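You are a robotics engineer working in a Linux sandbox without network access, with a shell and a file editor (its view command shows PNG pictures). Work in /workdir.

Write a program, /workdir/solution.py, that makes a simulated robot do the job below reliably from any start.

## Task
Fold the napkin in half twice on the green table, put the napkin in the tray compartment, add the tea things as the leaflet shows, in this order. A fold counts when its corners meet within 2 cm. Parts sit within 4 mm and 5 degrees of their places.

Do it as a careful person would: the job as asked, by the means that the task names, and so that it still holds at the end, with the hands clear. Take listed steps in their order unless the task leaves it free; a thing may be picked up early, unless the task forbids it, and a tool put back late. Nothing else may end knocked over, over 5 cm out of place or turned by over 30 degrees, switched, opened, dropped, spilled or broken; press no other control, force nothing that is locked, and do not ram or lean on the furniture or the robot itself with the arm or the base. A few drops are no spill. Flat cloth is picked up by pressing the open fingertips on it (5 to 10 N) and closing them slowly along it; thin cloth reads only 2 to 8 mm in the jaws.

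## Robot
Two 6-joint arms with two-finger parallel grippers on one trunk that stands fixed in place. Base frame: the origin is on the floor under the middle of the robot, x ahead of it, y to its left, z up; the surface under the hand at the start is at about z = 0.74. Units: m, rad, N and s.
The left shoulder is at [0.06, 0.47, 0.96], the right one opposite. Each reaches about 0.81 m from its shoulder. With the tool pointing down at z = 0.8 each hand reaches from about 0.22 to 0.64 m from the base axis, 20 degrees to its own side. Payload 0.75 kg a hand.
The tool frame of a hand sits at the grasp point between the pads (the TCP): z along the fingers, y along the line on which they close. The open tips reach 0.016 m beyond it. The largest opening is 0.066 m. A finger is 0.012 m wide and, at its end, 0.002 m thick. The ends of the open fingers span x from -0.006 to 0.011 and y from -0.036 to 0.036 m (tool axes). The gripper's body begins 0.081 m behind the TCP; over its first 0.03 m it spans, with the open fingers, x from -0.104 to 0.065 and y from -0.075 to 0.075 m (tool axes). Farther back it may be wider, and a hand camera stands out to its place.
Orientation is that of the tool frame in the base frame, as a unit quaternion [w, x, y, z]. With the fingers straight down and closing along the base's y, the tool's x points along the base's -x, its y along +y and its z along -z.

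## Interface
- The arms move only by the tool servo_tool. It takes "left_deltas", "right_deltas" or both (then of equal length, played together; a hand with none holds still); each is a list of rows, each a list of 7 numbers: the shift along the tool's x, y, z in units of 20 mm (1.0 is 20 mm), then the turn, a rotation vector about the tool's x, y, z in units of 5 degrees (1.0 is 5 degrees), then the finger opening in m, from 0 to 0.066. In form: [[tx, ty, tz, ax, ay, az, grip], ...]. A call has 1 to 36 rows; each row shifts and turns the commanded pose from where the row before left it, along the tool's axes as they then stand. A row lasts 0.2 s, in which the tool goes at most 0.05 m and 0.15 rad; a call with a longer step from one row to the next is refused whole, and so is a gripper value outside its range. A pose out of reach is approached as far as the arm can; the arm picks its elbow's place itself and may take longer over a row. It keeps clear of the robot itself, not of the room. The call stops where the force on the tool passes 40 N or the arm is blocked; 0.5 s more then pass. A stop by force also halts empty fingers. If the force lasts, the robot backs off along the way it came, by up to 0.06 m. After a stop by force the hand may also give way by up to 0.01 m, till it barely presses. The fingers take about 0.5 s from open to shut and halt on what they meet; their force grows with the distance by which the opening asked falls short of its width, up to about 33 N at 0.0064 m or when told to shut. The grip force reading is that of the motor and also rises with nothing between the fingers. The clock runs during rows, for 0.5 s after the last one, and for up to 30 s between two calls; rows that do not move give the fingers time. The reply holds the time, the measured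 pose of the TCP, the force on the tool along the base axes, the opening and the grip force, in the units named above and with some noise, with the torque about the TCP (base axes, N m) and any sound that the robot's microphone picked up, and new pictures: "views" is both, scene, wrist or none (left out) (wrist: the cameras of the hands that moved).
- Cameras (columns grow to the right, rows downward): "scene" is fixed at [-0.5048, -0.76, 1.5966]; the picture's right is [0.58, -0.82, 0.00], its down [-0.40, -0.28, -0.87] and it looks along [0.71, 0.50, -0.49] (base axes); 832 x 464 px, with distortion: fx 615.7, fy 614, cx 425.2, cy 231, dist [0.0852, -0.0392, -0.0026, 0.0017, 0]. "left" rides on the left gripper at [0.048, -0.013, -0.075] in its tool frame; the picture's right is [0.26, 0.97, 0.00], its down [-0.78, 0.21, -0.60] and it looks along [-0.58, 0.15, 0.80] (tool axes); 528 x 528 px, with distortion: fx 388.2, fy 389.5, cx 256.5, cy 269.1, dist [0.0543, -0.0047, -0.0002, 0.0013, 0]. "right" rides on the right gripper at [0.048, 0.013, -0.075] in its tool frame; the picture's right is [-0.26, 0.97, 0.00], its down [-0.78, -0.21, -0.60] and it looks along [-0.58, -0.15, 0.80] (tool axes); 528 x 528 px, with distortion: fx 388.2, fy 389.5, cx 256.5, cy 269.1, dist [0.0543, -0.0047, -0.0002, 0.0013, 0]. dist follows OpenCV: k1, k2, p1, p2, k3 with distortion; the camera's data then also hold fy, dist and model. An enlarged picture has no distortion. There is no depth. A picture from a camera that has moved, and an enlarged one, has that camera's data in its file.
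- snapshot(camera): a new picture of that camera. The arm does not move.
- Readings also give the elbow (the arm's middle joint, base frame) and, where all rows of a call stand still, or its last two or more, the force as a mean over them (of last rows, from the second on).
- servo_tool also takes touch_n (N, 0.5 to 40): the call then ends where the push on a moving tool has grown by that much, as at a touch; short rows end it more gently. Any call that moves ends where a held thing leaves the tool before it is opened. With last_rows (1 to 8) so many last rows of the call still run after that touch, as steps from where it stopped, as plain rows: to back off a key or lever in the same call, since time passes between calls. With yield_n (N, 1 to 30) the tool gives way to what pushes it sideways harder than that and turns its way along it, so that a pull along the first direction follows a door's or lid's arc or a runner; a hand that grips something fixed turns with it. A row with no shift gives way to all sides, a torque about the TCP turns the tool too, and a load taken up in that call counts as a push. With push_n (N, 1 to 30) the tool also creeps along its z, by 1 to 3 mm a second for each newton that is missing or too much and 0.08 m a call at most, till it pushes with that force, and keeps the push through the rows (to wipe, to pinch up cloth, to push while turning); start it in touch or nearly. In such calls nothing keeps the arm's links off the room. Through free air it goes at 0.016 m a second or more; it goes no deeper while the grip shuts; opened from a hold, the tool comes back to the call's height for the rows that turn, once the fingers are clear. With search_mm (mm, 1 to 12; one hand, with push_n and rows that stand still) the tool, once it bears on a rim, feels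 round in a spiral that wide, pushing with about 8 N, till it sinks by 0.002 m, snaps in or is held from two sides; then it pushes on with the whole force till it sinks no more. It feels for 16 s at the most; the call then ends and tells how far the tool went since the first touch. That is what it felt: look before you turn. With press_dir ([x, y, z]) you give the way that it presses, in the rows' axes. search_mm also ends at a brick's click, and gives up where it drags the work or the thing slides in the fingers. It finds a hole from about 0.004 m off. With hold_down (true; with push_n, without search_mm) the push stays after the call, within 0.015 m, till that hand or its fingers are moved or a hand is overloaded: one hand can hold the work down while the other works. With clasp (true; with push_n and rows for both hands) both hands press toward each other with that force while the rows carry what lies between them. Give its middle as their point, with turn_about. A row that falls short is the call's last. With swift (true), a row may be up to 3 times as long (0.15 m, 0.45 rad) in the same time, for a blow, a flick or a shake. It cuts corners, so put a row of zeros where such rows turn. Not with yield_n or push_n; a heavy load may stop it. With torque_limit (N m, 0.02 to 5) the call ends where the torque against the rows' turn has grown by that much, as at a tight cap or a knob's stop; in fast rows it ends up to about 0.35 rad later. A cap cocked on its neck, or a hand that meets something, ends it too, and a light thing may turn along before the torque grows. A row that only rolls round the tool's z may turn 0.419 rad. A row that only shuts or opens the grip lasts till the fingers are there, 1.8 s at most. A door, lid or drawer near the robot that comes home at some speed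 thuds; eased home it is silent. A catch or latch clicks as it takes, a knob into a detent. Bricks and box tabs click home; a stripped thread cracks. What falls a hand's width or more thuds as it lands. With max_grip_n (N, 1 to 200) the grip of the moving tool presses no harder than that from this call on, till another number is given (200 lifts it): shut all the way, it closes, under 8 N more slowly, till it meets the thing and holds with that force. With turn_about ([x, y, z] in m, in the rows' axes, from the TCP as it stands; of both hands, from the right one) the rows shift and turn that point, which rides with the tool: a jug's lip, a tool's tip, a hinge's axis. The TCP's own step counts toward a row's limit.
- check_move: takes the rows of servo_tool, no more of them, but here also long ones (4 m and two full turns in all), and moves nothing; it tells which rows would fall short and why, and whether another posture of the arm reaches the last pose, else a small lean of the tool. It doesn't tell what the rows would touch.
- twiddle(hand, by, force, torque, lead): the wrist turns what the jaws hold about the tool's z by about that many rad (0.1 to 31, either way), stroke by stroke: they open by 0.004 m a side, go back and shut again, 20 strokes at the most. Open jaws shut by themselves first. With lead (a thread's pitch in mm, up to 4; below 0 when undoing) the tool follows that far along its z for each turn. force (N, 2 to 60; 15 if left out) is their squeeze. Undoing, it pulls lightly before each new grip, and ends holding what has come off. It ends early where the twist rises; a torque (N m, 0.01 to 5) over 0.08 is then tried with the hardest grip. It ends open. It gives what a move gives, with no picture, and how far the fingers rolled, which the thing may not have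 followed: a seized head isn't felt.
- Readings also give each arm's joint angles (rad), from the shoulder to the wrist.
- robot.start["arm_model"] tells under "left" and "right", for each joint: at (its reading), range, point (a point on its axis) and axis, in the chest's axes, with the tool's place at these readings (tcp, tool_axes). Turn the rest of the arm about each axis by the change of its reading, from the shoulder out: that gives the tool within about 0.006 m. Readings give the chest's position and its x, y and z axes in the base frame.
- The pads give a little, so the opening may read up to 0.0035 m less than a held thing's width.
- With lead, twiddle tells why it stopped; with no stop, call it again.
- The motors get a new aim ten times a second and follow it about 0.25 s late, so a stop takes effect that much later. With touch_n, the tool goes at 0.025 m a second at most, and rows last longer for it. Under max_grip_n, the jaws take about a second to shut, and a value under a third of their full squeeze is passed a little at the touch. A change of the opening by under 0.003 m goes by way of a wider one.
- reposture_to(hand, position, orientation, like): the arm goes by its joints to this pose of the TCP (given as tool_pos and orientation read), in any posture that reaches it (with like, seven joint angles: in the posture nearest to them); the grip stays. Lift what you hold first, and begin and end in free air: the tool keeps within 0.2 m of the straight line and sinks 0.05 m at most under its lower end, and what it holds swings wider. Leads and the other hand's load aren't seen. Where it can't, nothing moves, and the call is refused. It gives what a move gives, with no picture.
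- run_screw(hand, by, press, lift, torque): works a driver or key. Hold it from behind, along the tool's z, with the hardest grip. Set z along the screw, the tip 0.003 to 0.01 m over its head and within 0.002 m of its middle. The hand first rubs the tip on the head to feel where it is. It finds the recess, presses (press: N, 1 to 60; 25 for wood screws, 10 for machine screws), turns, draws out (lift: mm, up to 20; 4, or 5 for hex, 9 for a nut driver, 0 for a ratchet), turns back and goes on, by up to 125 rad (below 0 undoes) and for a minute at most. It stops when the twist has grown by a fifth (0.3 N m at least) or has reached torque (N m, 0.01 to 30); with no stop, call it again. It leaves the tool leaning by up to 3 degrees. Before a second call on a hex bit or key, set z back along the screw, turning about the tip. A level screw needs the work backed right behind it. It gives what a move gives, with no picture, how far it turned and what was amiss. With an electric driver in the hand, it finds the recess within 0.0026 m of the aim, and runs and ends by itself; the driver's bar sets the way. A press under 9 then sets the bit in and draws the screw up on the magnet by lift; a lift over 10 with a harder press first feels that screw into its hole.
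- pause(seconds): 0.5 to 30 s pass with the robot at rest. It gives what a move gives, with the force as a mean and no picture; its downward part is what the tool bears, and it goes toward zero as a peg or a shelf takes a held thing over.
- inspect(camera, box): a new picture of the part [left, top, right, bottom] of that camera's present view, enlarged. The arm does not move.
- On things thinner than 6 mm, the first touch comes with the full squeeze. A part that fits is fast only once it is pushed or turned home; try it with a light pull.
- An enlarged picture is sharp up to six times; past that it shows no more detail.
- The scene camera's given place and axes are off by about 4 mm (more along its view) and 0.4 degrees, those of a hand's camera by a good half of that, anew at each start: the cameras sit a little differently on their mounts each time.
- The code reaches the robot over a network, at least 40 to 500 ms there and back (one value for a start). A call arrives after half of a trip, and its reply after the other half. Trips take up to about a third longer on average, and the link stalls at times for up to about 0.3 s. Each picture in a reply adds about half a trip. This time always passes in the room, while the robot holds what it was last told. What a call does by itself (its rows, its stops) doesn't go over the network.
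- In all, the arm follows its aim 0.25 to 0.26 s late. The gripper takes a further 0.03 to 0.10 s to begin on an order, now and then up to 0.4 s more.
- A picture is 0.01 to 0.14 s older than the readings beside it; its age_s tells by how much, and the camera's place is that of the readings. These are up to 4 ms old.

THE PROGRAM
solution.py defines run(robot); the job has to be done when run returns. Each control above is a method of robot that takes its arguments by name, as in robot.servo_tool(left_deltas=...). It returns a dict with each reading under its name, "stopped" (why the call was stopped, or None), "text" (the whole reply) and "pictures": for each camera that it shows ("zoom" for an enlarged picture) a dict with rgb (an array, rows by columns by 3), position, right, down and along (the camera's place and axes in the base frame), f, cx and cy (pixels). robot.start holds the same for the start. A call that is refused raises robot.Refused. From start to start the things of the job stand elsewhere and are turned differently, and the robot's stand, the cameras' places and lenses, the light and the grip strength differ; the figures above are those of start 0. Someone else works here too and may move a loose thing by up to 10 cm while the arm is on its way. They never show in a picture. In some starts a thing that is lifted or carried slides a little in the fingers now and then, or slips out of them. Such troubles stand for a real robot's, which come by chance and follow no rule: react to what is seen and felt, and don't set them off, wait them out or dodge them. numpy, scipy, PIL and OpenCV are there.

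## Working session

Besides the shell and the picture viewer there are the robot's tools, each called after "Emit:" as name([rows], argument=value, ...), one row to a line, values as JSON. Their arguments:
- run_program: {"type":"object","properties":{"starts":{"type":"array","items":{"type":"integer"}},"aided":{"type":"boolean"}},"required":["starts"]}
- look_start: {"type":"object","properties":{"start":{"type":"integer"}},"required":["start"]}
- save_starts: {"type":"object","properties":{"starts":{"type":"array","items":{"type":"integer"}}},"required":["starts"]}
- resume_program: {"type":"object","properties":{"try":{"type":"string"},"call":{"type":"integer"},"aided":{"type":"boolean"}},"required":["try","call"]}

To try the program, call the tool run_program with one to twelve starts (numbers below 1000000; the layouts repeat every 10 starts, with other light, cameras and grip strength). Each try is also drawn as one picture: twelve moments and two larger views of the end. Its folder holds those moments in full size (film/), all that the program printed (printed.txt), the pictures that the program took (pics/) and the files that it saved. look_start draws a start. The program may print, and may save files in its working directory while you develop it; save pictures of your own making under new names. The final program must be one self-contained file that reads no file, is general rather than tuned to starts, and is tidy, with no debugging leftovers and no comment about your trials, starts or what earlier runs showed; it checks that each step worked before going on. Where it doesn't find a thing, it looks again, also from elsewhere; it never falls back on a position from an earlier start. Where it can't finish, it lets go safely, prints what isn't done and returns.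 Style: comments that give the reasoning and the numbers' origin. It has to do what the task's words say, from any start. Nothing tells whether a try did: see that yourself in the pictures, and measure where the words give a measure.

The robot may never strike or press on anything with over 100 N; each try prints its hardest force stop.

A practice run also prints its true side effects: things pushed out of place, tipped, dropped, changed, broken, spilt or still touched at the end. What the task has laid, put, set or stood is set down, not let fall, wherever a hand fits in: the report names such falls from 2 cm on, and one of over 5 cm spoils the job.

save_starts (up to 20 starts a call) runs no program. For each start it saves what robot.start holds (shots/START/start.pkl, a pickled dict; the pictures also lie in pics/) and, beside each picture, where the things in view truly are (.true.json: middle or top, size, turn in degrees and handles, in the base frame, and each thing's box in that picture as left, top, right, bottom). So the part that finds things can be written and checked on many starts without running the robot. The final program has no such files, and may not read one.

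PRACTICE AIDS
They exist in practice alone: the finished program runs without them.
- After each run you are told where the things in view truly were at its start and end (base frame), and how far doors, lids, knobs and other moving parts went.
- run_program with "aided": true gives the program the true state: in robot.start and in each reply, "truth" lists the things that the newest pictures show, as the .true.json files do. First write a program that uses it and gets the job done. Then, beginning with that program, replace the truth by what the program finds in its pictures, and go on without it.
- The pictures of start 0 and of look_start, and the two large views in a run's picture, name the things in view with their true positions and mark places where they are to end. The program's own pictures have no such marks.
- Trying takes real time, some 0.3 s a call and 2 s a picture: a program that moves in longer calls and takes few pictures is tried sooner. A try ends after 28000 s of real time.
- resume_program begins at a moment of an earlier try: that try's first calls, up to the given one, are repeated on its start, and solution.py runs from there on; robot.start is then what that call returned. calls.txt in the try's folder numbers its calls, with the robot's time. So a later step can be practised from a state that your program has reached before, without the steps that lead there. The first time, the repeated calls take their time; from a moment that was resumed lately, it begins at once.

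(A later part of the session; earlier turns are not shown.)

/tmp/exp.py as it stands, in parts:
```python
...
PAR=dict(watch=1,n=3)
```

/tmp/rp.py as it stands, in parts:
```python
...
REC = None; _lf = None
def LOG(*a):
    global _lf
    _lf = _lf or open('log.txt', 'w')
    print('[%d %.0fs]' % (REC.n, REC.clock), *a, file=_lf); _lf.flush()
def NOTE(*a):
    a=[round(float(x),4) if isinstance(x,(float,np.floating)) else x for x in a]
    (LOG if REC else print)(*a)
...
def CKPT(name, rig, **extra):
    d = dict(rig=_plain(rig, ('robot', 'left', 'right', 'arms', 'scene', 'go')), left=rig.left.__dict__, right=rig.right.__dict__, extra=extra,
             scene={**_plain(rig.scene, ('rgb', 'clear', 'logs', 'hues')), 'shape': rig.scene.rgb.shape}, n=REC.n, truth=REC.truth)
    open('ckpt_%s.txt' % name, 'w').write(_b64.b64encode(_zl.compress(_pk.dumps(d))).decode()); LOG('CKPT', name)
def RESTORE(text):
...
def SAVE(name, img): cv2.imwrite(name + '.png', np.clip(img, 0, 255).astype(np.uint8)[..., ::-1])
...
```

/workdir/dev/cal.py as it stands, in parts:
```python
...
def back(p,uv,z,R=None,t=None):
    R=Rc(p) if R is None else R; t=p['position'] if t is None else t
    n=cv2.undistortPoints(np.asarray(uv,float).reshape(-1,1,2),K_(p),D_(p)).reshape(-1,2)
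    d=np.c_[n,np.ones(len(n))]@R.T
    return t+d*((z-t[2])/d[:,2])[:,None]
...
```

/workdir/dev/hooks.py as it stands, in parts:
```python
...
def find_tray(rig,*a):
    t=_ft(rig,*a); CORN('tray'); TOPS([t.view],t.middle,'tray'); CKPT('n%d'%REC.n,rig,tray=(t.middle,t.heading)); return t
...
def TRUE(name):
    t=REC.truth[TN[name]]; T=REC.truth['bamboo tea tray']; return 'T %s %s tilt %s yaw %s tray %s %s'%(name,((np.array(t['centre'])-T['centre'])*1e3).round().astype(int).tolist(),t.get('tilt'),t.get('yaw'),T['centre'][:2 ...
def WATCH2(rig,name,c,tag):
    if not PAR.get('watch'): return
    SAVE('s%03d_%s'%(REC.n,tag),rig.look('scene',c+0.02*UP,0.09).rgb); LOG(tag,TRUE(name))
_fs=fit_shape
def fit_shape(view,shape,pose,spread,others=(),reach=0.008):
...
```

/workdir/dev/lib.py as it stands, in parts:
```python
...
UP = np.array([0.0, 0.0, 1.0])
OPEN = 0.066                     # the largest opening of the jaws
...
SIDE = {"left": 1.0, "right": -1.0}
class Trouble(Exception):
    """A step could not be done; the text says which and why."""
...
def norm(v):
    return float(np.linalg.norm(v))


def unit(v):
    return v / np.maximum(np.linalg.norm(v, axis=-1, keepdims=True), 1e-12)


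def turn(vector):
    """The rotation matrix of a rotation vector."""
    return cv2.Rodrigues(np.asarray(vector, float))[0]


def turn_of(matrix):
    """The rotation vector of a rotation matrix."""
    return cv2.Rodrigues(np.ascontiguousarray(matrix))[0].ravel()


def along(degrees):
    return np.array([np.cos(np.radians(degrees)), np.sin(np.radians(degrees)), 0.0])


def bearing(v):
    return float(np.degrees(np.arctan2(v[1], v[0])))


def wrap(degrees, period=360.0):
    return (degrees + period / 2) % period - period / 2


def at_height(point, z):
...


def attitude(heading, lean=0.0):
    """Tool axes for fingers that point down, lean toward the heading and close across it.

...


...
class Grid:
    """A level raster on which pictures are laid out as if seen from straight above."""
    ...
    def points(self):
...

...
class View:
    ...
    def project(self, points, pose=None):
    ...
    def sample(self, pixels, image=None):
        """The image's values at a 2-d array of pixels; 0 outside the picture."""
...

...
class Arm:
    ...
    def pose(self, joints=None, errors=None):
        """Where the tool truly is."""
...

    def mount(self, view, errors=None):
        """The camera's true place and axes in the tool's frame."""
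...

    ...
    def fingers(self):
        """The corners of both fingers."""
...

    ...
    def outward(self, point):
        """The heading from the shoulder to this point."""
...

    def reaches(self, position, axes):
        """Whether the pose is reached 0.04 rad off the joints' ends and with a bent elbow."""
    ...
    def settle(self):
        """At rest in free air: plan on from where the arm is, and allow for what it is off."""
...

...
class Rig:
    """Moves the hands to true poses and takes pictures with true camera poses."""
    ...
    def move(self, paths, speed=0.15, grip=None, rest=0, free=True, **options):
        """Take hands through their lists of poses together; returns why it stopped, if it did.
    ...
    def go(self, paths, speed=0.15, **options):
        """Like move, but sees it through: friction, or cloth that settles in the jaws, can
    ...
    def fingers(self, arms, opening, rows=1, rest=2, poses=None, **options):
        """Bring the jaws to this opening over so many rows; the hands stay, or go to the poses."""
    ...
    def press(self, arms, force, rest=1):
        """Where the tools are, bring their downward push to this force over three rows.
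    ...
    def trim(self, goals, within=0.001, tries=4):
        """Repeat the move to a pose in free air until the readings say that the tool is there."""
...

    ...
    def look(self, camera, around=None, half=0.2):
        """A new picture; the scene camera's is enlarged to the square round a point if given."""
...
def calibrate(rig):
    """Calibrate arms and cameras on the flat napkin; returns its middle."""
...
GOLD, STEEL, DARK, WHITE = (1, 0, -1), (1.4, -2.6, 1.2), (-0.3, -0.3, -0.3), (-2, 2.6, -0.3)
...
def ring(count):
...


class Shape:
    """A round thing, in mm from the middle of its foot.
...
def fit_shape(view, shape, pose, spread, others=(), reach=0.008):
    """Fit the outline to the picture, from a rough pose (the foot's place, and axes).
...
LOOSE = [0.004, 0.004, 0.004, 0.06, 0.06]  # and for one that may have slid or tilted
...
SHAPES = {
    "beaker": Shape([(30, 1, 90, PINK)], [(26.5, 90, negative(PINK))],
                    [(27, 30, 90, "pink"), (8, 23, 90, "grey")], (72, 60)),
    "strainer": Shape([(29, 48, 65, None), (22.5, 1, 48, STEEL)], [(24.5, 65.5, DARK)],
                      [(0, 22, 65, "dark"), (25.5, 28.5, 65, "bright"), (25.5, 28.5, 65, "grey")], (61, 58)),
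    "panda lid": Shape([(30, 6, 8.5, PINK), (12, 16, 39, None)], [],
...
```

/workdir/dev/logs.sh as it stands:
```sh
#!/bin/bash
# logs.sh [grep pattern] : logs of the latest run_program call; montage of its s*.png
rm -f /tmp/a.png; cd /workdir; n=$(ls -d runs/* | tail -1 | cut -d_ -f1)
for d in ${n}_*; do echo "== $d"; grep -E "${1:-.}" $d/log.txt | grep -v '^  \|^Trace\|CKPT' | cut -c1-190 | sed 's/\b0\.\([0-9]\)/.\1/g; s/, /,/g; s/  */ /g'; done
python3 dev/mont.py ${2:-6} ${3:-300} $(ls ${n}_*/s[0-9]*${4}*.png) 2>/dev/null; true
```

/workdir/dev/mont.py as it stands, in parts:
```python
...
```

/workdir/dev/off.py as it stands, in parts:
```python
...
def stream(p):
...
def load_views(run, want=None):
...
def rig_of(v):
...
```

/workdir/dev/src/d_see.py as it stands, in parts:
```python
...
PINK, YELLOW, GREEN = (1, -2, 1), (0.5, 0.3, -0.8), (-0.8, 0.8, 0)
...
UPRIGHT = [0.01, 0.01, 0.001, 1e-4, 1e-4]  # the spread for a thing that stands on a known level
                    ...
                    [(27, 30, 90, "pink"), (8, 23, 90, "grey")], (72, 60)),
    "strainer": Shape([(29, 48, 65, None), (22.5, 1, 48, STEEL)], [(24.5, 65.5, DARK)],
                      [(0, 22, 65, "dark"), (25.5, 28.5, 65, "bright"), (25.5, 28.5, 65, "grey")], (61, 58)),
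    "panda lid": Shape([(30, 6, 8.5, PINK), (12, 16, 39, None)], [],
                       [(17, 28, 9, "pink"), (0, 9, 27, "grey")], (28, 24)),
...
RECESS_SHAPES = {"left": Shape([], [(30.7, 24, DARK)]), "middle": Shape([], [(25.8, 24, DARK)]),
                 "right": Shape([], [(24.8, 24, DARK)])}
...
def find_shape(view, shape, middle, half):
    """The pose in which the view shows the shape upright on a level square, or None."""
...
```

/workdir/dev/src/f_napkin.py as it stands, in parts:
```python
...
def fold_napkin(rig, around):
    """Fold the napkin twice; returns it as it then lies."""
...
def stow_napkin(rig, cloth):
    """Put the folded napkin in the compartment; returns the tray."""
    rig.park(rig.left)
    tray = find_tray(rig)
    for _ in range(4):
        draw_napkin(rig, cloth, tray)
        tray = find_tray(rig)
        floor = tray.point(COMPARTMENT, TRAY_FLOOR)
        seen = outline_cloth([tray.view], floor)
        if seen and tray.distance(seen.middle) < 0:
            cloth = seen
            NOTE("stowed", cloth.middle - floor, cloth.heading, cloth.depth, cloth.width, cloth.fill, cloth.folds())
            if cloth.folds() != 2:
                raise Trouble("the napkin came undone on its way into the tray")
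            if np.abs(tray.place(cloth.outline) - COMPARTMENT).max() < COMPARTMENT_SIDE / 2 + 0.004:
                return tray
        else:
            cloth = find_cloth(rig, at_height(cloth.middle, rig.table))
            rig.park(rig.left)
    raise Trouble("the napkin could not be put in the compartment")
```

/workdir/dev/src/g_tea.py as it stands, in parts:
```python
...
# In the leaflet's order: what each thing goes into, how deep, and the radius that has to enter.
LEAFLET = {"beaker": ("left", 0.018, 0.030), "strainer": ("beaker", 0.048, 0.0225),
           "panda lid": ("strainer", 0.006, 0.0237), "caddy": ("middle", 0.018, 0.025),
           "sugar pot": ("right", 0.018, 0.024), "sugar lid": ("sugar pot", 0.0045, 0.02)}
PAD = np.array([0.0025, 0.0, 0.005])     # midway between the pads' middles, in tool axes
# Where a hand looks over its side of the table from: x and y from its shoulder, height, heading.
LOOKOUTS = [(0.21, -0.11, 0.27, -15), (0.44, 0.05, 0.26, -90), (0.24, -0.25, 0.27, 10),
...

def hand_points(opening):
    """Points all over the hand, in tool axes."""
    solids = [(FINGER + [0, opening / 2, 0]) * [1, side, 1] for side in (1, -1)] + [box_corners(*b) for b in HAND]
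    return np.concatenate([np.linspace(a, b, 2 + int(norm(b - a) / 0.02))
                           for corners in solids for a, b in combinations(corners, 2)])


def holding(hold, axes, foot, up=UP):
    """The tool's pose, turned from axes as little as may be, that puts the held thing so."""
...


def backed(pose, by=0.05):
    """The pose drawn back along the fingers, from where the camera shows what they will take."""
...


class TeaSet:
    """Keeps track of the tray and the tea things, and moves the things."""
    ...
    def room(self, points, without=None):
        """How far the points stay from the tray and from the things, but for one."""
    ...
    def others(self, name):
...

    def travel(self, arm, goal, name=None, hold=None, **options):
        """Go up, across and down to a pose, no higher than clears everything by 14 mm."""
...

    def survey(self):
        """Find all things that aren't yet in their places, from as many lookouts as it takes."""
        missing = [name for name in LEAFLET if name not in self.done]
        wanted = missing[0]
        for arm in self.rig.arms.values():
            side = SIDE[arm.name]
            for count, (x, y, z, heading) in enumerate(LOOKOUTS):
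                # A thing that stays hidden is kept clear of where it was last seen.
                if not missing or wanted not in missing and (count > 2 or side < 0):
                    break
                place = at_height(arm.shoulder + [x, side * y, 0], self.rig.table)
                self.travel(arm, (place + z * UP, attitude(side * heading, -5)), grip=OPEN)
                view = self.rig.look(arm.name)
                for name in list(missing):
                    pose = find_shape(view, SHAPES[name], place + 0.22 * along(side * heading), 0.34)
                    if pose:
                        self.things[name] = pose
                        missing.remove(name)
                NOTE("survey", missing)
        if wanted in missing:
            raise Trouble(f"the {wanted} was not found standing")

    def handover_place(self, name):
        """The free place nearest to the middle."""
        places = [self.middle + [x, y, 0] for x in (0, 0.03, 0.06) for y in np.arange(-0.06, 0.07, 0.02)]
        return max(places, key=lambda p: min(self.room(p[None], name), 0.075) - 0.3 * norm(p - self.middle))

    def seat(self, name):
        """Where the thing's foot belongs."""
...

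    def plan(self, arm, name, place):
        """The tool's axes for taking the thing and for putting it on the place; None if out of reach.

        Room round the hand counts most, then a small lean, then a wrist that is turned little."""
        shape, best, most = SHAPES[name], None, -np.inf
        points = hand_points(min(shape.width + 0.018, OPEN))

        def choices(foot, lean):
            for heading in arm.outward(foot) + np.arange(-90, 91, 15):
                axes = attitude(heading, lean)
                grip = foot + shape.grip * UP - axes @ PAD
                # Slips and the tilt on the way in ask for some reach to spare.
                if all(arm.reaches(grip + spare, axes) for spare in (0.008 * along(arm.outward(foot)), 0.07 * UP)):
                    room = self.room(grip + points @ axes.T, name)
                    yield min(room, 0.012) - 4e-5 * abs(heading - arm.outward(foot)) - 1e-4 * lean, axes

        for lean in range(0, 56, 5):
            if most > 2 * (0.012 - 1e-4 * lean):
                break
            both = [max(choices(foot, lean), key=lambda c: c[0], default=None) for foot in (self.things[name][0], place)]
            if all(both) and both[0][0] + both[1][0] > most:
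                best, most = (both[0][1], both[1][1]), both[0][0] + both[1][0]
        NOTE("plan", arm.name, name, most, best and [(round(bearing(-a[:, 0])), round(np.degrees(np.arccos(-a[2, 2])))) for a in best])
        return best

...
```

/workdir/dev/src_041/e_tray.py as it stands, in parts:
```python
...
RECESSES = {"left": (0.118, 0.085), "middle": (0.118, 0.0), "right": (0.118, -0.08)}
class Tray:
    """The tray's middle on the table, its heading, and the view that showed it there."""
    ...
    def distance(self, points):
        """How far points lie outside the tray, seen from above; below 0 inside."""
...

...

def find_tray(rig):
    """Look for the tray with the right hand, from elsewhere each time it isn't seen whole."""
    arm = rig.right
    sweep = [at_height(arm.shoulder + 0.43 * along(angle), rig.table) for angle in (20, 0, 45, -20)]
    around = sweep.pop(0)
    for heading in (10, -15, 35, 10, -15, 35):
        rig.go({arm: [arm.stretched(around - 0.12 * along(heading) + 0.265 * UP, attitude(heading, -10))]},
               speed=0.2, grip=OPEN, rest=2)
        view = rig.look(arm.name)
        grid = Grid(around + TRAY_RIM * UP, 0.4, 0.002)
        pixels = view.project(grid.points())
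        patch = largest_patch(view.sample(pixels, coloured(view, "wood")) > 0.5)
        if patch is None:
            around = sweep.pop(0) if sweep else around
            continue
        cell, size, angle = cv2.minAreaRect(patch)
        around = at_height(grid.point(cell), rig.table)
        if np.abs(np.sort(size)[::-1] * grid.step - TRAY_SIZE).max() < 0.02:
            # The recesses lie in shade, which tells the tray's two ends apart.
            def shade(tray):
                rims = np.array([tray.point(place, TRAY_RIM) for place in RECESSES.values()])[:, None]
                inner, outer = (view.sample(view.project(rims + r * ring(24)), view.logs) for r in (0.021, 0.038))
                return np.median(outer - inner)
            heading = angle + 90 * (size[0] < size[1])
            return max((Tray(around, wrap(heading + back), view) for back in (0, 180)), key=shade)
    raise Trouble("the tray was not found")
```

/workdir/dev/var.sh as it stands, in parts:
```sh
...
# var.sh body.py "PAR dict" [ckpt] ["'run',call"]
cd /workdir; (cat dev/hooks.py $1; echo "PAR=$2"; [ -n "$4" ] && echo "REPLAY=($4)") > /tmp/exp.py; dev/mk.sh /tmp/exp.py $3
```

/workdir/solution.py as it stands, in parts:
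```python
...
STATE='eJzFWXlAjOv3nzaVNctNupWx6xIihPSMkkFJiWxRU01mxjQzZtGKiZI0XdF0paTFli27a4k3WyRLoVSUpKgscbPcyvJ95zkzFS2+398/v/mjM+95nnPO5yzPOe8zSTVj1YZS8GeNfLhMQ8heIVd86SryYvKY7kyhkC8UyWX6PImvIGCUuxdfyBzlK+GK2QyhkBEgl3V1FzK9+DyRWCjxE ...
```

View /tmp/b.png

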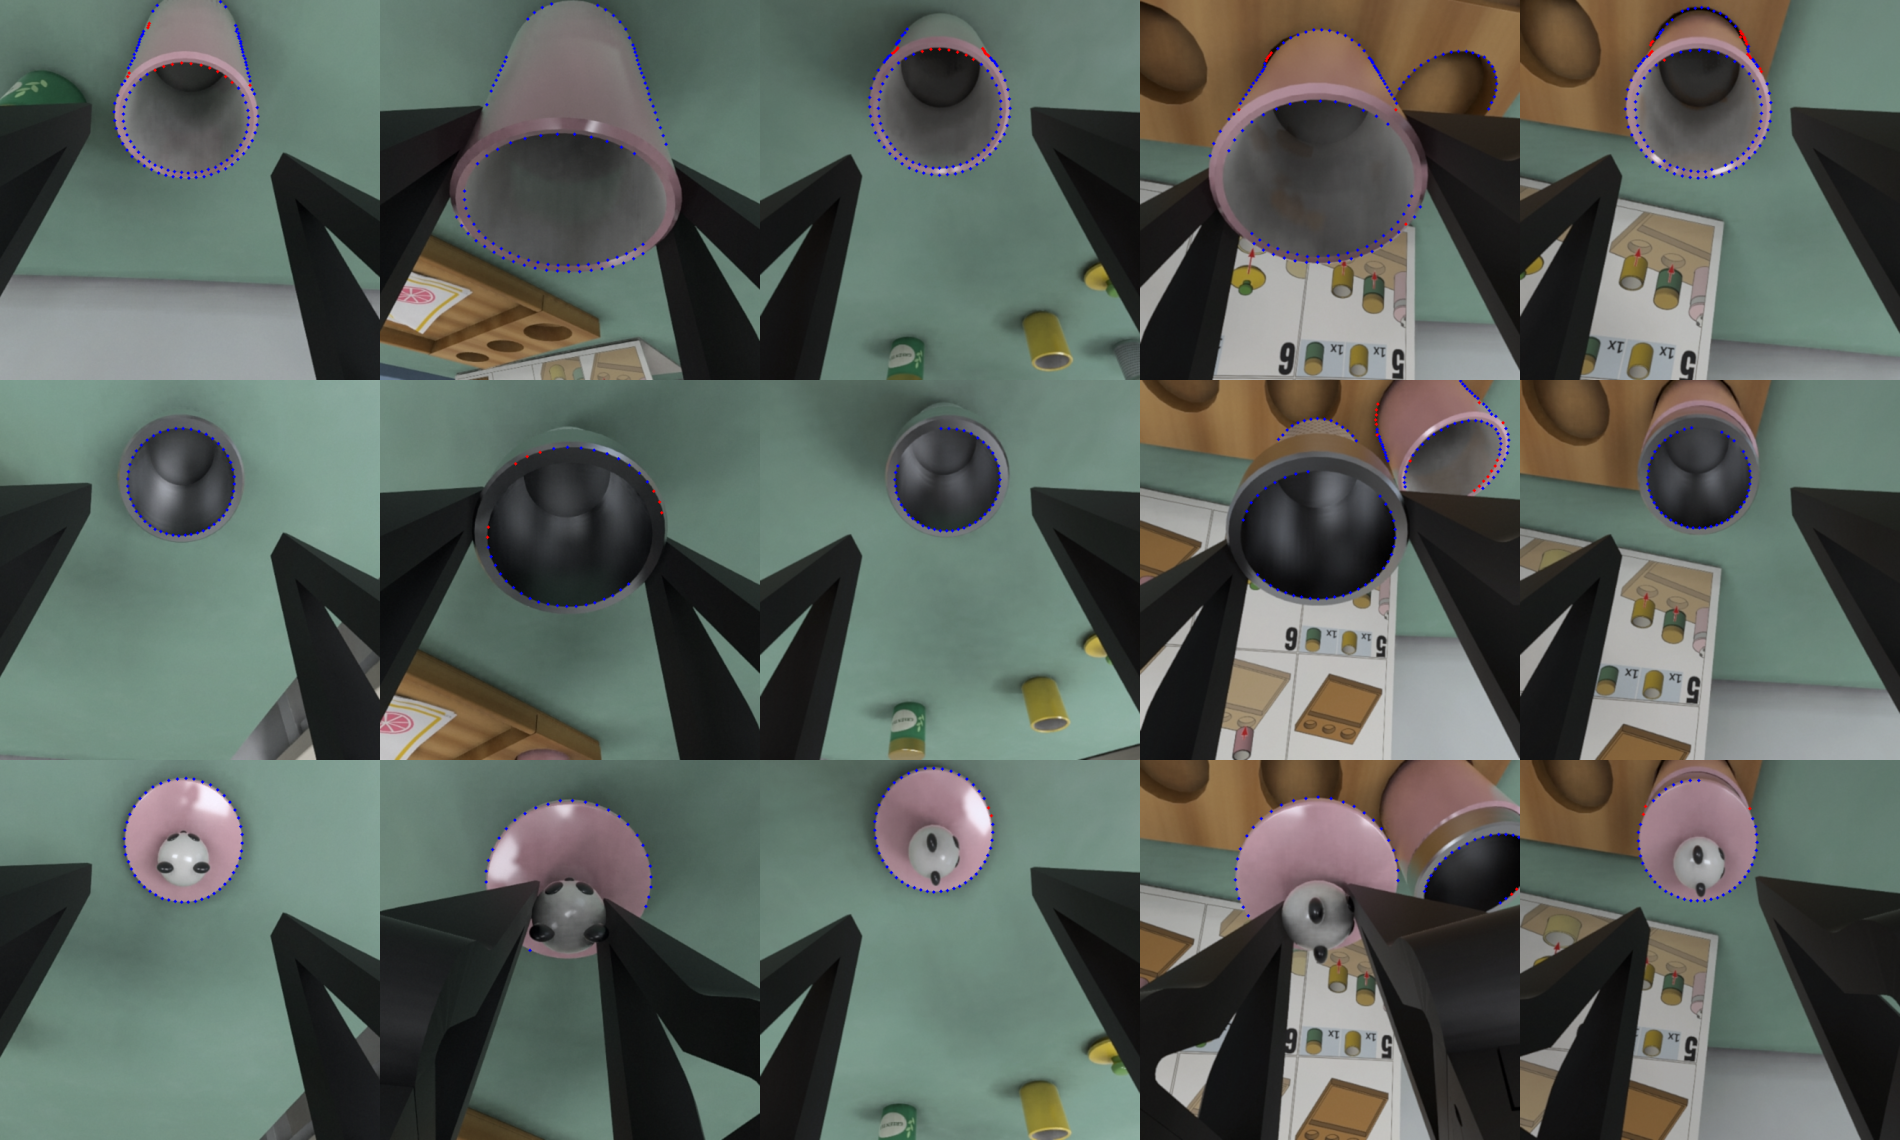

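```bash
cd /workdir; grep -h 'real time' runs/041*/log.txt | cut -c1-32 | tr '\n' ' '; cat > /tmp/t4.py <<'E'
exec(open('/workdir/dev/off.py').read())
S=stream('/workdir/runs/048_start27/settle.pkl')
print(' '.join('%d%s:%s'%(s[0],s[1][0],','.join('%.1f'%(1e3*x) for x in s[7])) for s in S))
V=[v for v in load_views('/workdir/runs/048_start27',lambda d:d['n'] in (167,172,182,187,197))]
for s in (3,4,5,7,9): V+=load_views('/workdir/runs/024_start%d'%s,lambda d:d['caller'][-1]=='go' and d['camera']=='left')[5:6]
D=[]
for v in V:
    t=v.truth['panda lid']; p=np.array(t['centre'])+[0,0,v.table-.7595]
    for _ in range(2): (p,r),sh,f=fit_shape(v,SHAPES['panda lid'],(p,np.eye(3)),[.01,.01,.005,1e-4,1e-4])
    print(v.n,t['yaw'],round(f,2),end='; ')
    if f>.7 and t['tilt']<2: D.append((v,p,t['yaw']-90))
ims=[]
for z in (.028,.031,.034,.036,.038):
    acc=0
    for v,p,a in D:
        g=Grid([0,0,z],.018,.0002).points()@turn(UP*np.radians(a)).T+p; im=v.sample(v.project(g)); acc=acc+im/im.mean()*120
    ims.append(acc/len(D))
SAVE('/tmp/a',cv2.resize(np.hstack(ims),None,fx=2,fy=2))
from scipy.optimize import minimize
def cost(x):
    c=0
    for v,p,a in D:
        P=np.array([[x[0],x[1],x[2]],[x[0],-x[1],x[2]]])/1e3@turn(UP*np.radians(a)).T+p; c+=v.sample(v.project(P)[None],v.bl).sum()
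    return c
for v,_,_ in D: v.bl=cv2.GaussianBlur(v.logs[...,1],(0,0),3)
for x0 in ([0,9,35],[10,4.5,30]): print(minimize(cost,x0,method='Powell').x)
E
python3 /tmp/t4.py
```

```text
[88 150s] real time 765.86636495 [85 153s] real time 808.48297286 [86 178s] real time 817.60422015 [85 166s] real time 829.95836067 [87 161s] real time 830.87875270 [83 180s] real time 877.98913240 [86 182s] real time 819.94918012 [88 155s] real time 842.82666540 87l:1.2,2.2,0.4 89l:-1.5,-1.3,1.5 91l:-0.0,1.0,1.7 92l:2.4,0.7,-1.8 93l:-0.3,-1.3,2.0 94l:-0.7,0.8,-3.9 96l:-1.8,4.7,-1.8 98l:-0.9,0.9,0.0 101l:2.4,-2.6,0.1 102l:0.8,-4.8,-0.9 104l:-7.0,2.3,3.0 106r:0.6,-1.2,4.1 108r:0.5,0.9,-0.1 109r:-0.1,0.6,1.3 111r:-1.8,-0.8,-4.6 113r:-0.6,0.4,-0.3 118r:0.5,0.4,-0.3 121l:3.0,-0.9,1.1 123l:-2.2,0.9,3.1 125l:1.2,0.6,0.5 126l:1.0,-0.7,-2.1 127l:-1.2,-0.1,-2.1 128l:0.2,-0.1,-0.7 130l:3.4,-0.5,3.0 132l:1.5,-0.7,0.7 135l:-0.5,0.6,-6.4 136l:-6.6,-2.1,-3.7 138l:-2.8,6.4,3.0 140l:2.5,0.5,0.5 142l:-1.2,-2.0,-2.9 144r:2.9,0.2,3.6 146r:-0.6,-1.6,1.3 147r:-1.3,1.1,0.7 148r:-0.2,-1.0,-2.5 149r:0.5,0.0,-0.2 151r:1.5,0.2,-1.5 153r:-0.9,0.5,2.1 154r:-0.6,0.7,-1.2 155r:-0.4,0.0,-1.5 156r:0.3,-0.7,-2.6 161r:0.8,-0.3,2.3 164l:1.7,-0.4,-1.1 166l:0.4,0.7,2.9 168l:-0.1,-0.1,-0.1 169l:0.4,-0.7,0.1 171l:1.3,3.0,-1.5 173l:0.7,-1.3,-0.8 176l:-0.7,1.7,-2.4 177l:-1.9,-0.2,-1.6 179l:-0.9,0.9,2.0 181r:1.0,0.6,3.5 183r:0.3,-0.9,1.9 184r:-0.1,0.4,-0.6 186r:-0.9,0.4,-2.5 188r:-0.2,1.0,0.2 189r:-0.1,0.8,-0.8 190r:0.5,-0.9,-0.7 191r:0.1,0.4,-1.0 196r:-0.7,0.4,1.1
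167 -77.0 1.0; 172 -133.0 1.0; 182 -133.0 1.0; 187 -166.0 0.93; 197 -167.0 0.83; 43 -78.0 1.0; 46 -76.0 0.0; 46 -100.0 0.0; 43 -78.0 1.0; 43 -70.0 1.0; [ 0.2133  9.7987 34.6113]
[11.1915  4.7206 28.6723]
```

View /tmp/a.png

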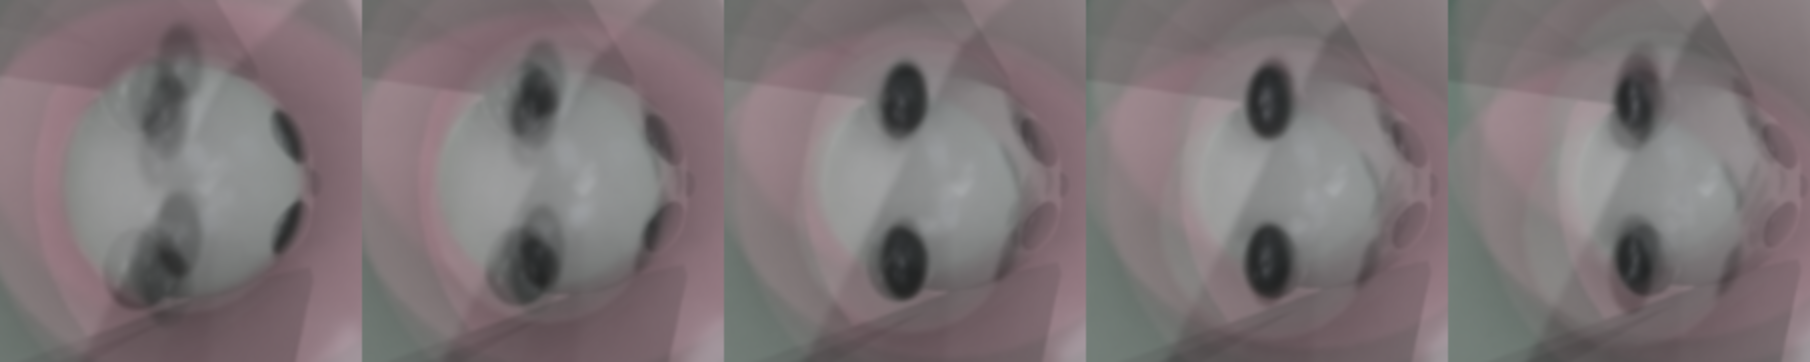

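```bash
cd /workdir; cat > /tmp/t5.py <<'E'
exec(open('/workdir/dev/off.py').read())
v=load_views('/workdir/runs/048_start27',lambda d:d['n']==88)[0]
rig=rig_of(v); arm=rig.left; mp,mr=arm.mount(v)
X,Y=np.meshgrid(np.arange(.29,.8,.025),np.arange(-.08,.56,.025)); P=np.c_[X.ravel(),Y.ravel(),0*X.ravel()+.74]
w=np.where((P[:,0]>.3)&(P[:,0]<.73)&(P[:,1]>.16)&(P[:,1]<.47),5.,1.)
Q=P[:,None]+np.r_[.022*ring(6)+.01*UP,.022*ring(6)+.07*UP]
def cover(x,y,z,h,l):
    p,A=np.array([.06+x,.47+y,.74+z]),attitude(h,l); v.place,v.axes=p+A@mp,A@mr
    return (v.sample(v.project(Q),v.clear)>.99).all(1)&(np.linalg.norm((P-v.place)[:,:2],axis=1)<1.3*z+.05)
C={}
for z,l in ((.3,-15),):
  for x in np.arange(.2,.5,.05):
    for y in np.arange(-.45,.16,.05):
        for h in range(-135,91,15):
            if arm.reaches(np.array([.06+x,.47+y,.74+z]),attitude(h,l)): C[(round(x,2),round(y,2),z,h,l)]=cover(x,y,z,h,l)
left=w.copy(); seen=0*w
for k in range(5):
    b=max(C,key=lambda c:(C[c]*left).sum()-3*abs(c[3]+20)/15*(k<2)); left=left*(1-.85*C[b]); seen+=C[b]; print(b,(seen>0)[w>1].mean(),(seen>0).mean())
for name,circ in (('a',[(24.5,66,DARK)]),('b',[(24.5,66,DARK),(28.3,66,STEEL)]),('c',[(24.5,66,DARK),(28.8,65,STEEL)])):
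    sh=Shape([(29,50,66,None),(22.5,1,50,STEEL)],circ,grip=(61,58)); o=name
    V=load_views('/workdir/runs/048_start27',lambda d:d['n'] in (88,122,124,131,145,152,162))
    for s in (3,7,9): V+=load_views('/workdir/runs/024_start%d'%s,lambda d:d['caller'][-1]=='go' and d['camera']=='left')[4:5]
    for v in V:
        t=v.truth['steel tea strainer']; p0=np.array(t['centre'])+[0,0,v.table-.773]; pose=(p0,np.eye(3))
        for _ in range(3): pose,s_,f=fit_shape(v,sh,pose,LOOSE)
        o+=' |%.1f %.1f %.2f'%((pose[0]-p0)[2]*1e3,np.degrees(norm(pose[1][:2,2])),f)
    print(o)
E
python3 /tmp/t5.py
```

```text
(np.float64(0.3), np.float64(-0.2), 0.3, 0, -15) 0.8480392156862745 0.3901098901098901
(np.float64(0.3), np.float64(-0.1), 0.3, -75, -15) 1.0 0.63003663003663
(np.float64(0.35), np.float64(-0.05), 0.3, -15, -15) 1.0 0.73992673992674
(np.float64(0.3), np.float64(-0.35), 0.3, -15, -15) 1.0 0.8608058608058609
(np.float64(0.45), np.float64(-0.2), 0.3, -105, -15) 1.0 0.9175824175824175
a |-3.4 2.2 0.78 |-3.4 2.1 0.83 |-1.9 0.4 1.00 |4.7 5.0 0.65 |-1.1 0.2 0.66 |-4.8 2.6 0.51 |-1.1 0.4 0.79 |-1.4 0.0 1.00 |-3.3 0.6 0.98 |-1.6 1.0 0.87
b |-6.3 3.6 0.80 |-5.9 3.4 0.81 |-1.7 0.8 0.77 |1.8 1.7 0.73 |-0.0 1.8 0.72 |-0.1 10.0 0.58 |-0.7 0.7 0.68 |-1.3 0.7 0.75 |-2.9 0.9 0.70 |-0.2 1.9 0.77
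c |-4.9 2.5 0.88 |-3.9 2.4 0.90 |-1.7 0.4 0.95 |1.3 1.1 0.70 |-0.9 1.3 0.78 |-4.8 2.6 0.40 |-1.0 0.6 0.62 |-1.1 0.4 0.96 |-3.1 1.2 0.88 |-1.1 1.1 0.92
```

```bash
cd /workdir; python3 - <<'E'
p='dev/src/d_see.py'; s=open(p).read()
s=s.replace('''Shape([(29, 48, 65, None), (22.5, 1, 48, STEEL)], [(24.5, 65.5, DARK)],''','''Shape([(29, 50, 66, None), (22.5, 1, 50, STEEL)], [(24.3, 66, DARK), (28.7, 65, STEEL)],''')
s=s.replace('(30, 6, 8.5, PINK)','(30, 7, 10, PINK)')
s+='''

def refit(view, shape, pose, spread, others=()):
    """Like fit_shape, for a thing that is mostly where it is expected but may be 15 mm off."""
    fits = [fit_shape(view, shape, pose, spread, others, reach) for reach in (0.003, 0.008, 0.016)]
    return fits[np.argmax([fit[2] - 0.03 * k for k, fit in enumerate(fits)])]


def find_face(view, pose):
    """The panda lid's pose with its x axis where the panda looks, going by its ears and eyes."""
    marks = 1e-3 * np.array([(0, y, 35) for y in (-10, -8, -6, 6, 8, 10)] + [(10.8, y, 28.5) for y in (-4.6, 4.6)])
    head = pose[0] + 0.027 * pose[1][:, 2]
    light = cv2.GaussianBlur(view.rgb[..., 0], (0, 0), 0.001 * view.focal[0] / norm(head - view.place))
    axes = np.array([pose[1] @ turn(UP * np.radians(angle)) for angle in range(360)])
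    points = pose[0] + marks @ axes.transpose(0, 2, 1)
    shades = view.sample(view.project(points), light)
    # The ears stand up and always show; the eyes only do on the camera's side of the head.
    shown = ((unit(points - head) @ unit(view.place - head)) > 0.1) | (marks[:, 0] == 0)
    return pose[0], axes[((0.6 * np.median(shades) - shades) * shown).sum(1).argmax()]
'''
open(p,'w').write(s)
p='dev/src/e_tray.py'; s=open(p).read()
s=s.replace('''def find_tray(rig):
    """Look for the tray with the right hand, from elsewhere each time it isn't seen whole."""''','''def find_tray(rig, before=None):
    """Look for the tray with the right hand, from elsewhere each time it isn't seen whole."""''')
s=s.replace("    around = sweep.pop(0)\n    for heading","    around = before.middle if before else sweep.pop(0)\n    for heading")
s=s.replace('''            return max((Tray(around, wrap(heading + back), view) for back in (0, 180)), key=shade)''','''            both = [Tray(around, wrap(heading + back), view) for back in (0, 180)]
            return min(both, key=lambda t: abs(wrap(t.heading - before.heading)) if before else -shade(t))''')
s=s.replace("# The recesses lie in shade,","# The empty recesses lie in shade,")
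open(p,'w').write(s)
p='dev/src/f_napkin.py'; s=open(p).read()
s=s.replace("        tray = find_tray(rig)\n        floor","        tray = find_tray(rig, tray)\n        floor")
open(p,'w').write(s)

p='dev/src/g_tea.py'; s=open(p).read()
s=s.replace('("beaker", 0.048, 0.0225)','("beaker", 0.05, 0.0225)').replace('("strainer", 0.006,','("strainer", 0.007,')
a=s.index('# Where a hand looks'); b=s.index('def hand_points')
s=s[:a]+'''# Where the left hand looks over its side from (mirrored for the right): x and y from its
# shoulder, and heading. Each was chosen to show the most that the fingers hide in those before.
LOOKOUTS = [(0.3, -0.2, 0), (0.3, -0.1, -75), (0.35, -0.05, -15), (0.3, -0.35, -15), (0.45, -0.2, -105)]


'''+s[b:]
a=s.index('    def survey'); b=s.index('    def handover_place')
s=s[:a]+'''    def to_lookout(self, arm, number=0):
        """Go to a lookout; returns the middle of what it shows."""
        (x, y, heading), side = LOOKOUTS[number], SIDE[arm.name]
        place = at_height(arm.shoulder + [x, side * y, 0], self.rig.table)
        if norm(arm.pose()[0] - place - 0.3 * UP) > 0.02:
            self.travel(arm, (place + 0.3 * UP, attitude(side * heading, -15)), grip=OPEN)
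        return place + 0.15 * along(side * heading)

    def survey(self):
        """Find all things that aren't yet in their places, from as many lookouts as it takes."""
        missing = [name for name in LEAFLET if name not in self.done]
        wanted = missing[0]
        for arm in self.rig.arms.values():
            for number in range(len(LOOKOUTS)):
                middle = self.to_lookout(arm, number)
                view = self.rig.look(arm.name)
                for name in list(missing):
                    pose = find_shape(view, SHAPES[name], middle, 0.34)
                    if pose:
                        self.things[name] = find_face(view, pose) if name == "panda lid" else pose
                        missing.remove(name)
                NOTE("survey", missing)
                # A later thing that stays hidden is kept clear of where it was last seen.
                if not missing or wanted not in missing and number >= 2:
                    return
            self.to_lookout(arm)
        raise Trouble(f"the {wanted} was not found standing")

'''+s[b:]
a=s.index('    def plan')
s=s[:a]+'''    def twist(self, name, axes):
        """By how many degrees a thing with these axes has to turn: the panda faces the compartment."""
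        return wrap(self.tray.heading + 180 - bearing(axes[:, 0])) if name == "panda lid" else 0.0

    def plan(self, arm, name, place):
        """The tool's axes for taking the thing and for putting it on the place; None if out of reach."""
        shape, (foot, own) = SHAPES[name], self.things[name]
        points = hand_points(min(shape.width + 0.018, OPEN))

        def cost(foot, heading, lean):
            """In mm of room lacking round the hand; a degree of lean counts 0.1, of wrist turn 0.04."""
            axes = attitude(heading, lean)
            grip = foot + shape.grip * UP - axes @ PAD
            # Lifting takes some reach, and a stretched elbow reads its friction as a large force.
            if not all(arm.reaches(grip + spare, axes) for spare in (0.02 * along(arm.outward(foot)), 0.08 * UP)):
                return np.inf
            lacking = max(0, 12 - 1e3 * self.room(grip + points @ axes.T, name))
            return lacking + 0.1 * lean + 0.04 * abs(heading - arm.outward(foot))

        takes = arm.outward(foot) + np.arange(-90, 91, 15)
        puts = arm.outward(place) + np.arange(-90, 91, 15)
        puts += wrap(takes[0] + self.twist(name, own) - puts[0], 15)
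        askew = 0.2 * np.abs(wrap(puts - takes[:, None] - self.twist(name, own))) * (name == "panda lid")
        best, least = None, np.inf
        for lean in range(5, 56, 5):
            if least < 0.2 * lean:
                break
            costs = np.add.outer([cost(foot, h, lean) for h in takes], [cost(place, h, lean) for h in puts]) + askew
            if costs.min() < least:
                j, k = np.unravel_index(costs.argmin(), costs.shape)
                best, least = (attitude(takes[j], lean), attitude(puts[k], lean)), costs.min()
        NOTE("plan", arm.name, name, least, best and [(round(bearing(-a[:, 0])), round(np.degrees(np.arccos(-a[2, 2])))) for a in best])
        return best

    def measure(self, arm, name, spread):
        """Look where the thing is, close to where it should be; returns whether it is there."""
        view = self.rig.look(arm.name)
        pose, shown, fit = refit(view, SHAPES[name], self.things[name], spread, self.others(name))
        NOTE("measure", name, pose[0] - self.things[name][0], np.degrees(pose[1][:2, 2]).round(1), shown, fit)
        if shown < 0.4 or fit < 0.45:
            return False
        self.things[name] = find_face(view, pose) if name == "panda lid" else pose
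        return True

    def take(self, arm, name, axes):
        """Grip the thing; returns its pose in the tool's frame, or None if it is no longer there."""
        rig, shape = self.rig, SHAPES[name]

        def grip():
            foot, own = self.things[name]
            return foot + shape.grip * own[:, 2] - axes @ PAD, axes

        self.travel(arm, backed(grip()), grip=OPEN)
        if not self.measure(arm, name, UPRIGHT if self.tray.distance(self.things[name][0]) > 0 else LOOSE):
            return None
        rig.fingers([arm], min(shape.width + 0.018, OPEN), rows=2, rest=0, poses={arm: backed(grip(), 0.04)})
        rig.go({arm: [grip()]}, speed=0.05, rest=1)
        if norm(arm.pose()[0] - grip()[0]) < 0.009:  # else a finger has landed on something
            rig.trim({arm: grip()}, 0.0016, 1)
            rig.fingers([arm], shape.width - 0.009, rows=3)
        NOTE("gripped", arm.width, arm.squeeze, arm.pose()[0] - grip()[0])
        if abs(arm.width + 0.0015 - shape.width) > 0.003:  # the pads give by about 1.5 mm
            self.release(arm, name)
            return None
        (p, r), (foot, own) = arm.pose(), self.things[name]
        return (foot - p) @ r - [0, (grip()[0] - p) @ r[:, 1], 0], r.T @ own  # the jaws centre it

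    def release(self, arm, name):
        """Open the jaws and draw the hand back."""
        arm.push = 0.0
        self.rig.fingers([arm], min(SHAPES[name].width + 0.018, OPEN), rows=3, rest=1, poses={arm: arm.pose()})
        self.rig.go({arm: [backed(arm.pose())]}, speed=0.07, rest=1)

    def check_hold(self, arm, name, hold):
        """Look how the thing sits in the jaws now; returns that (None if it is lost), and the view."""
        if arm.width < SHAPES[name].width - 0.007:
            return None, None
        view, (p, r) = self.rig.look(arm.name), arm.pose()
        pose, shown, fit = refit(view, SHAPES[name], (p + r @ hold[0], r @ hold[1]), LOOSE)
        NOTE("hold", name, (pose[0] - p) @ r - hold[0], np.degrees(turn_of(r.T @ pose[1] @ hold[1].T)).round(1), shown, fit)
        return (((pose[0] - p) @ r, r.T @ pose[1]) if fit > 0.4 else hold), view

    def lower(self, arm, name, hold, path):
        """Go down the path slowly, and press until the thing bears; returns where its foot is."""
        self.rig.move({arm: path}, speed=0.02, free=False)
        self.rig.press([arm], 6)  # enough to overcome the joints' friction
        p, r = arm.pose()
        self.things[name] = p + r @ hold[0], holding(hold, r, p)[1] @ hold[1]
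        return self.things[name][0]

    def set_down(self, arm, name, hold, axes, place):
        """Stand the held thing on the table; returns False if it was lost on the way."""
        self.travel(arm, holding(hold, axes, place + 0.016 * UP), name, hold)
        hold, _ = self.check_hold(arm, name, hold)
        if hold:
            foot = self.lower(arm, name, hold, [holding(hold, axes, place + z * UP) for z in (0.01, 0)])
            NOTE("set", foot - place)
            foot[2] = place[2]
            self.release(arm, name)
        return bool(hold)

    def hand_over(self, name):
        """Set the thing down between the arms with the left hand; returns whether it is there."""
        arm, place = self.rig.left, self.handover_place(name)
        plan = self.plan(arm, name, place)
        if not plan:
            raise Trouble(f"the {name} is out of reach")
        hold = self.take(arm, name, plan[0])
        return bool(hold) and self.set_down(arm, name, hold, plan[1], place)

    def find_seat(self, name, view):
        """Measure in this view where the thing's foot belongs; returns whether its holder shows."""
        holder, depth, _ = LEAFLET[name]
        shape = {**SHAPES, **RECESS_SHAPES}[holder]
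        foot = self.seat(name) - (shape.circles[0][1] - depth) * UP
        pose, shown, fit = refit(view, shape, (foot, np.eye(3)), UPRIGHT, self.others(holder))
        NOTE("seat", name, pose[0] - foot, shown, fit)
        if shown < 0.25 or fit < 0.45:
            return False
        if holder in RECESSES:
            self.tray.middle = self.tray.middle + pose[0] - foot
        else:
            self.things[holder] = pose
        return True

    def insert(self, name, hold, axes):
        """Put the held thing into its holder. Returns the hold, None if lost, and whether it is in.

        The play is under a millimetre, less than the arm's accuracy. So the thing comes tilted
        and 3 mm too far: its near edge dips in, which centres it sideways. It is drawn back till
        that edge meets the wall, and only then stood upright."""
        rig, arm, shape = self.rig, self.rig.right, SHAPES[name]
        _, depth, radius = LEAFLET[name]
        axes = turn(UP * np.radians(np.clip(self.twist(name, axes @ hold[1]), -15, 15))) @ axes
        ahead, aside = unit(at_height(-axes[:, 0], 0)), axes[:, 1]

        def station(forward, height, tilt, across=0.0):
            foot = self.seat(name) + forward * ahead + across * aside + max(depth + height, -0.002) * UP
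            return holding(hold, axes, foot, turn(-aside * np.radians(tilt)) @ UP)

        def merit(pose):
            points = np.r_[hand_points(shape.width), hold[0] + shape.radius * ring(16) @ hold[1].T]
            return arm.reaches(*pose) + min(self.room(pose[0] + points @ pose[1].T, name), 0.012)

        # The held thing hides the holder, except from beside it, with the holder's mouth
        # 8 mm to the camera's side of the fingers.
        p, r = station(0, 0.02, 9)
        forward = (0.008 - (self.seat(name) + depth * UP - p) @ r[:, 0]) / -(ahead @ r[:, 0])
        self.travel(arm, max((station(forward, 0.02, 9, side * (2 * shape.radius + 0.01)) for side in (-1, 1)), key=merit),
                    name, hold)
        hold, view = self.check_hold(arm, name, hold)
        if not hold:
            return None, False
        p, r = arm.pose()
        self.things[name] = p + r @ hold[0], r @ hold[1]
        if not self.find_seat(name, view):
            return hold, False
        # The strainer has play enough, and a lid's brim allows no more than 7 degrees.
        tilt = 0 if depth > 0.03 else 9 if depth > 0.01 else 7
        beyond = 0.003 * bool(tilt)
        over = station(beyond, radius * np.sin(np.radians(tilt)) + 0.007, tilt)
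        rig.go({arm: [station(beyond, 0.02, tilt), over]}, speed=0.08, rest=1)
        rig.trim({arm: over}, 0.0013, 2)
        NOTE("over", arm.pose()[0] - over[0])
        WATCH2(rig, name, self.seat(name), "over")
        foot = self.lower(arm, name, hold, [station(beyond, -0.004, tilt), station(-beyond, -0.005, tilt),
                                            station(-beyond / 2, -0.01, 0), station(0, -depth, 0)])
        NOTE("in", foot - self.seat(name), arm.force)
        if (foot - self.seat(name))[2] < max(0.0035, depth / 2):
            return hold, True
        rig.press([arm], 0)
        return hold, False

    def put_in(self, name, plan):
        """Put the thing in its place with the right hand; returns whether it sits there."""
        arm = self.rig.right
        hold = self.take(arm, name, plan[0])
        for _ in range(3):
            hold, inside = self.insert(name, hold, plan[1]) if hold else (None, False)
            if not hold:
                return False
            if inside:
                self.release(arm, name)
                there = self.measure(arm, name, LOOSE)
                foot, own = self.things[name]
                off = foot - self.seat(name)
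                NOTE("sits", off, np.degrees(own[:2, 2]).round(1), self.twist(name, own))
                WATCH2(rig, name, self.seat(name), "end")
                return there and norm(off[:2]) < 0.0035 and off[2] < 0.005 and norm(own[:2, 2]) < np.radians(3.5)
        # The holder isn't where it was, or doesn't take the thing: free the hand and look anew.
        place = self.handover_place(name)
        self.set_down(arm, name, hold, turn(UP * np.radians(arm.outward(place) - bearing(-plan[1][:, 0]))) @ plan[1], place)
        self.to_lookout(arm)
        self.tray = find_tray(self.rig, self.tray)
        for placed in self.done:
            self.things[placed] = self.seat(placed), self.things[placed][1]
        return False

    def add(self, name):
        """Bring one thing to its place, looking anew after whatever goes wrong."""
        known = False
        for _ in range(8):
            if not known:
                self.survey()
            plan = self.plan(self.rig.right, name, self.seat(name))
            if plan:
                self.to_lookout(self.rig.left)
                if self.put_in(name, plan):
                    self.done.append(name)
                    return
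                # If it only sits badly, it is taken again from there.
                known = norm(self.things[name][0] - self.seat(name)) < 0.02 and self.measure(self.rig.right, name, LOOSE)
            else:
                known = self.hand_over(name)
        raise Trouble(f"the {name} could not be put in its place")
'''
open(p,'w').write(s)
p='dev/hooks.py'; s=open(p).read()
a=s.index('_fs=fit_shape')
s=s[:a]+'''_rf=refit
def refit(view,shape,pose,spread,others=()):
    r=_rf(view,shape,pose,spread,others); view.dbg=None; fit_shape(view,shape,r[0],[1e-5]*5,others,.002)
    im=view.drawn=getattr(view,'drawn',view.rgb.copy())
    if view.dbg:
        for e,g in zip(*view.dbg[:2]): cv2.circle(im,tuple(int(x) for x in e.round()),2,(0,0,255) if g else (255,0,0),-1)
    cv2.imwrite('f%03d.jpg'%view.n,np.clip(im,0,255).astype(np.uint8)[...,::-1])
    nm={id(s):n for n,s in {**SHAPES,**RECESS_SHAPES}.items()}
    with open('fits.pkl','ab') as f: _pk.dump((view.n,_tb.extract_stack()[-2].name,nm[id(shape)],pose,spread,[(nm[id(s)],p) for s,p in others],r),f)
    return r
'''
open(p,'w').write(s)
E
cat > dev/e27b.py <<'E'
def main(robot):
    rig=Rig(robot); m=calibrate(rig)
    c=fold_napkin(rig,m)
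    try: tray=stow_napkin(rig,c)
    except Trouble as e: LOG('TROUBLE',e); tray=find_tray(rig)
    tea=TeaSet(rig,tray,np.array([c.middle[0]-0.03,0,rig.table]))
    for n in list(LEAFLET)[:PAR.get('n',6)]:
        tea.add(n); LOG(TRUE(n)); CKPT('n%d'%REC.n,rig,tray=(tea.tray.middle,tea.tray.heading),things=tea.things,done=tea.done,middle=tea.middle)
E
cat > dev/e26b.py <<'E'
def main(robot):
    rig,ex=RESTORE(STATE); tea=TeaSet(rig,Tray(*ex['tray'],None),ex.get('middle',np.array([0.36,0,rig.table]))); tea.things=ex.get('things',{}); tea.done=ex.get('done',[])
    for n in list(LEAFLET)[len(tea.done):PAR.get('n',6)]:
        tea.add(n); LOG(TRUE(n)); CKPT('n%d'%REC.n,rig,tray=(tea.tray.middle,tea.tray.heading),things=tea.things,done=tea.done,middle=tea.middle)
E
dev/var.sh dev/e26b.py "dict(watch=0)" runs/041_start27/ckpt_n86.txt
```

```text
(no output)
```

Emit:
resume_program(try="041_start27", call=86, aided=true)

```text
start 27: the program ran to its end; ended at 247 s after 31 calls; force stops 0; side effects: none; picture: runs/049_start27/film.png
truly, at the start (base frame, m): napkin middle [0.474, 0.04, 0.74], its own corners [[0.306, 0.191, 0.74], [0.323, -0.128, 0.74], [0.642, -0.112, 0.74], [0.625, 0.208, 0.74]], 100% lying open; green table top [0.614, 0.0, 0.74], turned -90.0 degrees; tray compartment top [0.418, -0.315, 0.746], turned -90.0 degrees; pink tea beaker middle [0.653, 0.32, 0.785], turned -66.0 degrees; steel tea strainer middle [0.476, 0.462, 0.773], turned -65.0 degrees; panda lid middle [0.352, 0.458, 0.759], turned -77.0 degrees; green tea caddy middle [0.695, 0.218, 0.771], turned -115.0 degrees; yellow sugar pot middle [0.521, 0.311, 0.766], turned -124.0 degrees; yellow sugar lid middle [0.407, 0.279, 0.755], turned -113.0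 degrees; bamboo tea tray middle [0.466, -0.315, 0.752], turned -90.0 degrees
truly, at the end (base frame, m): napkin middle [0.407, -0.326, 0.75], its own corners [[0.469, -0.243, 0.747], [0.475, -0.247, 0.747], [0.474, -0.247, 0.746], [0.472, -0.252, 0.749]], 19% lying open; tray compartment top [0.418, -0.315, 0.746], turned -90.0 degrees; pink tea beaker middle [0.585, -0.231, 0.791], turned -143.0 degrees; steel tea strainer middle [0.476, 0.462, 0.773], turned -65.0 degrees; panda lid middle [0.352, 0.458, 0.759], turned -77.0 degrees; green tea caddy middle [0.695, 0.218, 0.771], turned -115.0 degrees; yellow sugar pot middle [0.521, 0.311, 0.766], turned -124.0 degrees; yellow sugar lid middle [0.407, 0.279, 0.755], turned -113.0 degrees; bamboo tea tray middle [0.466, -0.315, 0.752], turned -90.0 degrees; tea tray leaflet middle [0.793, -0.405, 0.873], turned -97.0 degrees
y", line 1538, in put_in
    WATCH2(rig, name, self.seat(name), "end")
           ^^^
NameError: name 'rig' is not defined. Did you mean: 'self.rig'?
```

```bash
cd /workdir; dev/logs.sh . 5 380
```

```text
== runs/049_start27
[88 185s] survey ['strainer']
[90 190s] survey []
[90 190s] plan right beaker inf None
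[90 190s] plan left beaker 2.0596 [(-14,10),(-59,10)]
[92 194s] measure beaker [ .0006 -.0007 -.0018] [ 0. -0.] .8986 .879
[95 201s] gripped .0592 21.7 [ .0008 -.0003 -.0006]
[97 206s] hold beaker [-.0008 .0004 .0003] [ .1 .2 -0. ] .7174 .899
[99 210s] set [ .0008 -.0008 .0011]
[101 214s] plan right beaker 1.0944 [(57,5),(27,5)]
[104 220s] measure beaker [ .0003 .0012 -.0003] [-0. 0.] 1.0 .7971
[107 227s] gripped .0588 22.0 [-.0008 .0006 -.0027]
[109 232s] hold beaker [ .0006 -.0001 -.0004] [-0. .3 0. ] .7464 .9709
[109 232s] seat beaker [-.001 -.0035 .0001] .5417 1.0
[112 237s] over [ .0004 -.0006 -.0012]
[114 242s] in [.0019 .0017 .0002] [-8.3 -4.1 5.5]
[117 246s] measure beaker [-.0016 -.0011 -.0002] [1.5 1.1] .9493 .7863
[117 246s] sits [.0003 .0005 0. ] [1.5 1.1] .0
[117 246s] Traceback (most recent call last):
NameError: name 'rig' is not defined. Did you mean: 'self.rig'?
[117 246s] real time 87.25161552429199 cpu 2.798332344ls: cannot access 'runs/049_*/s[0-9]**.png': No such file or directory
```

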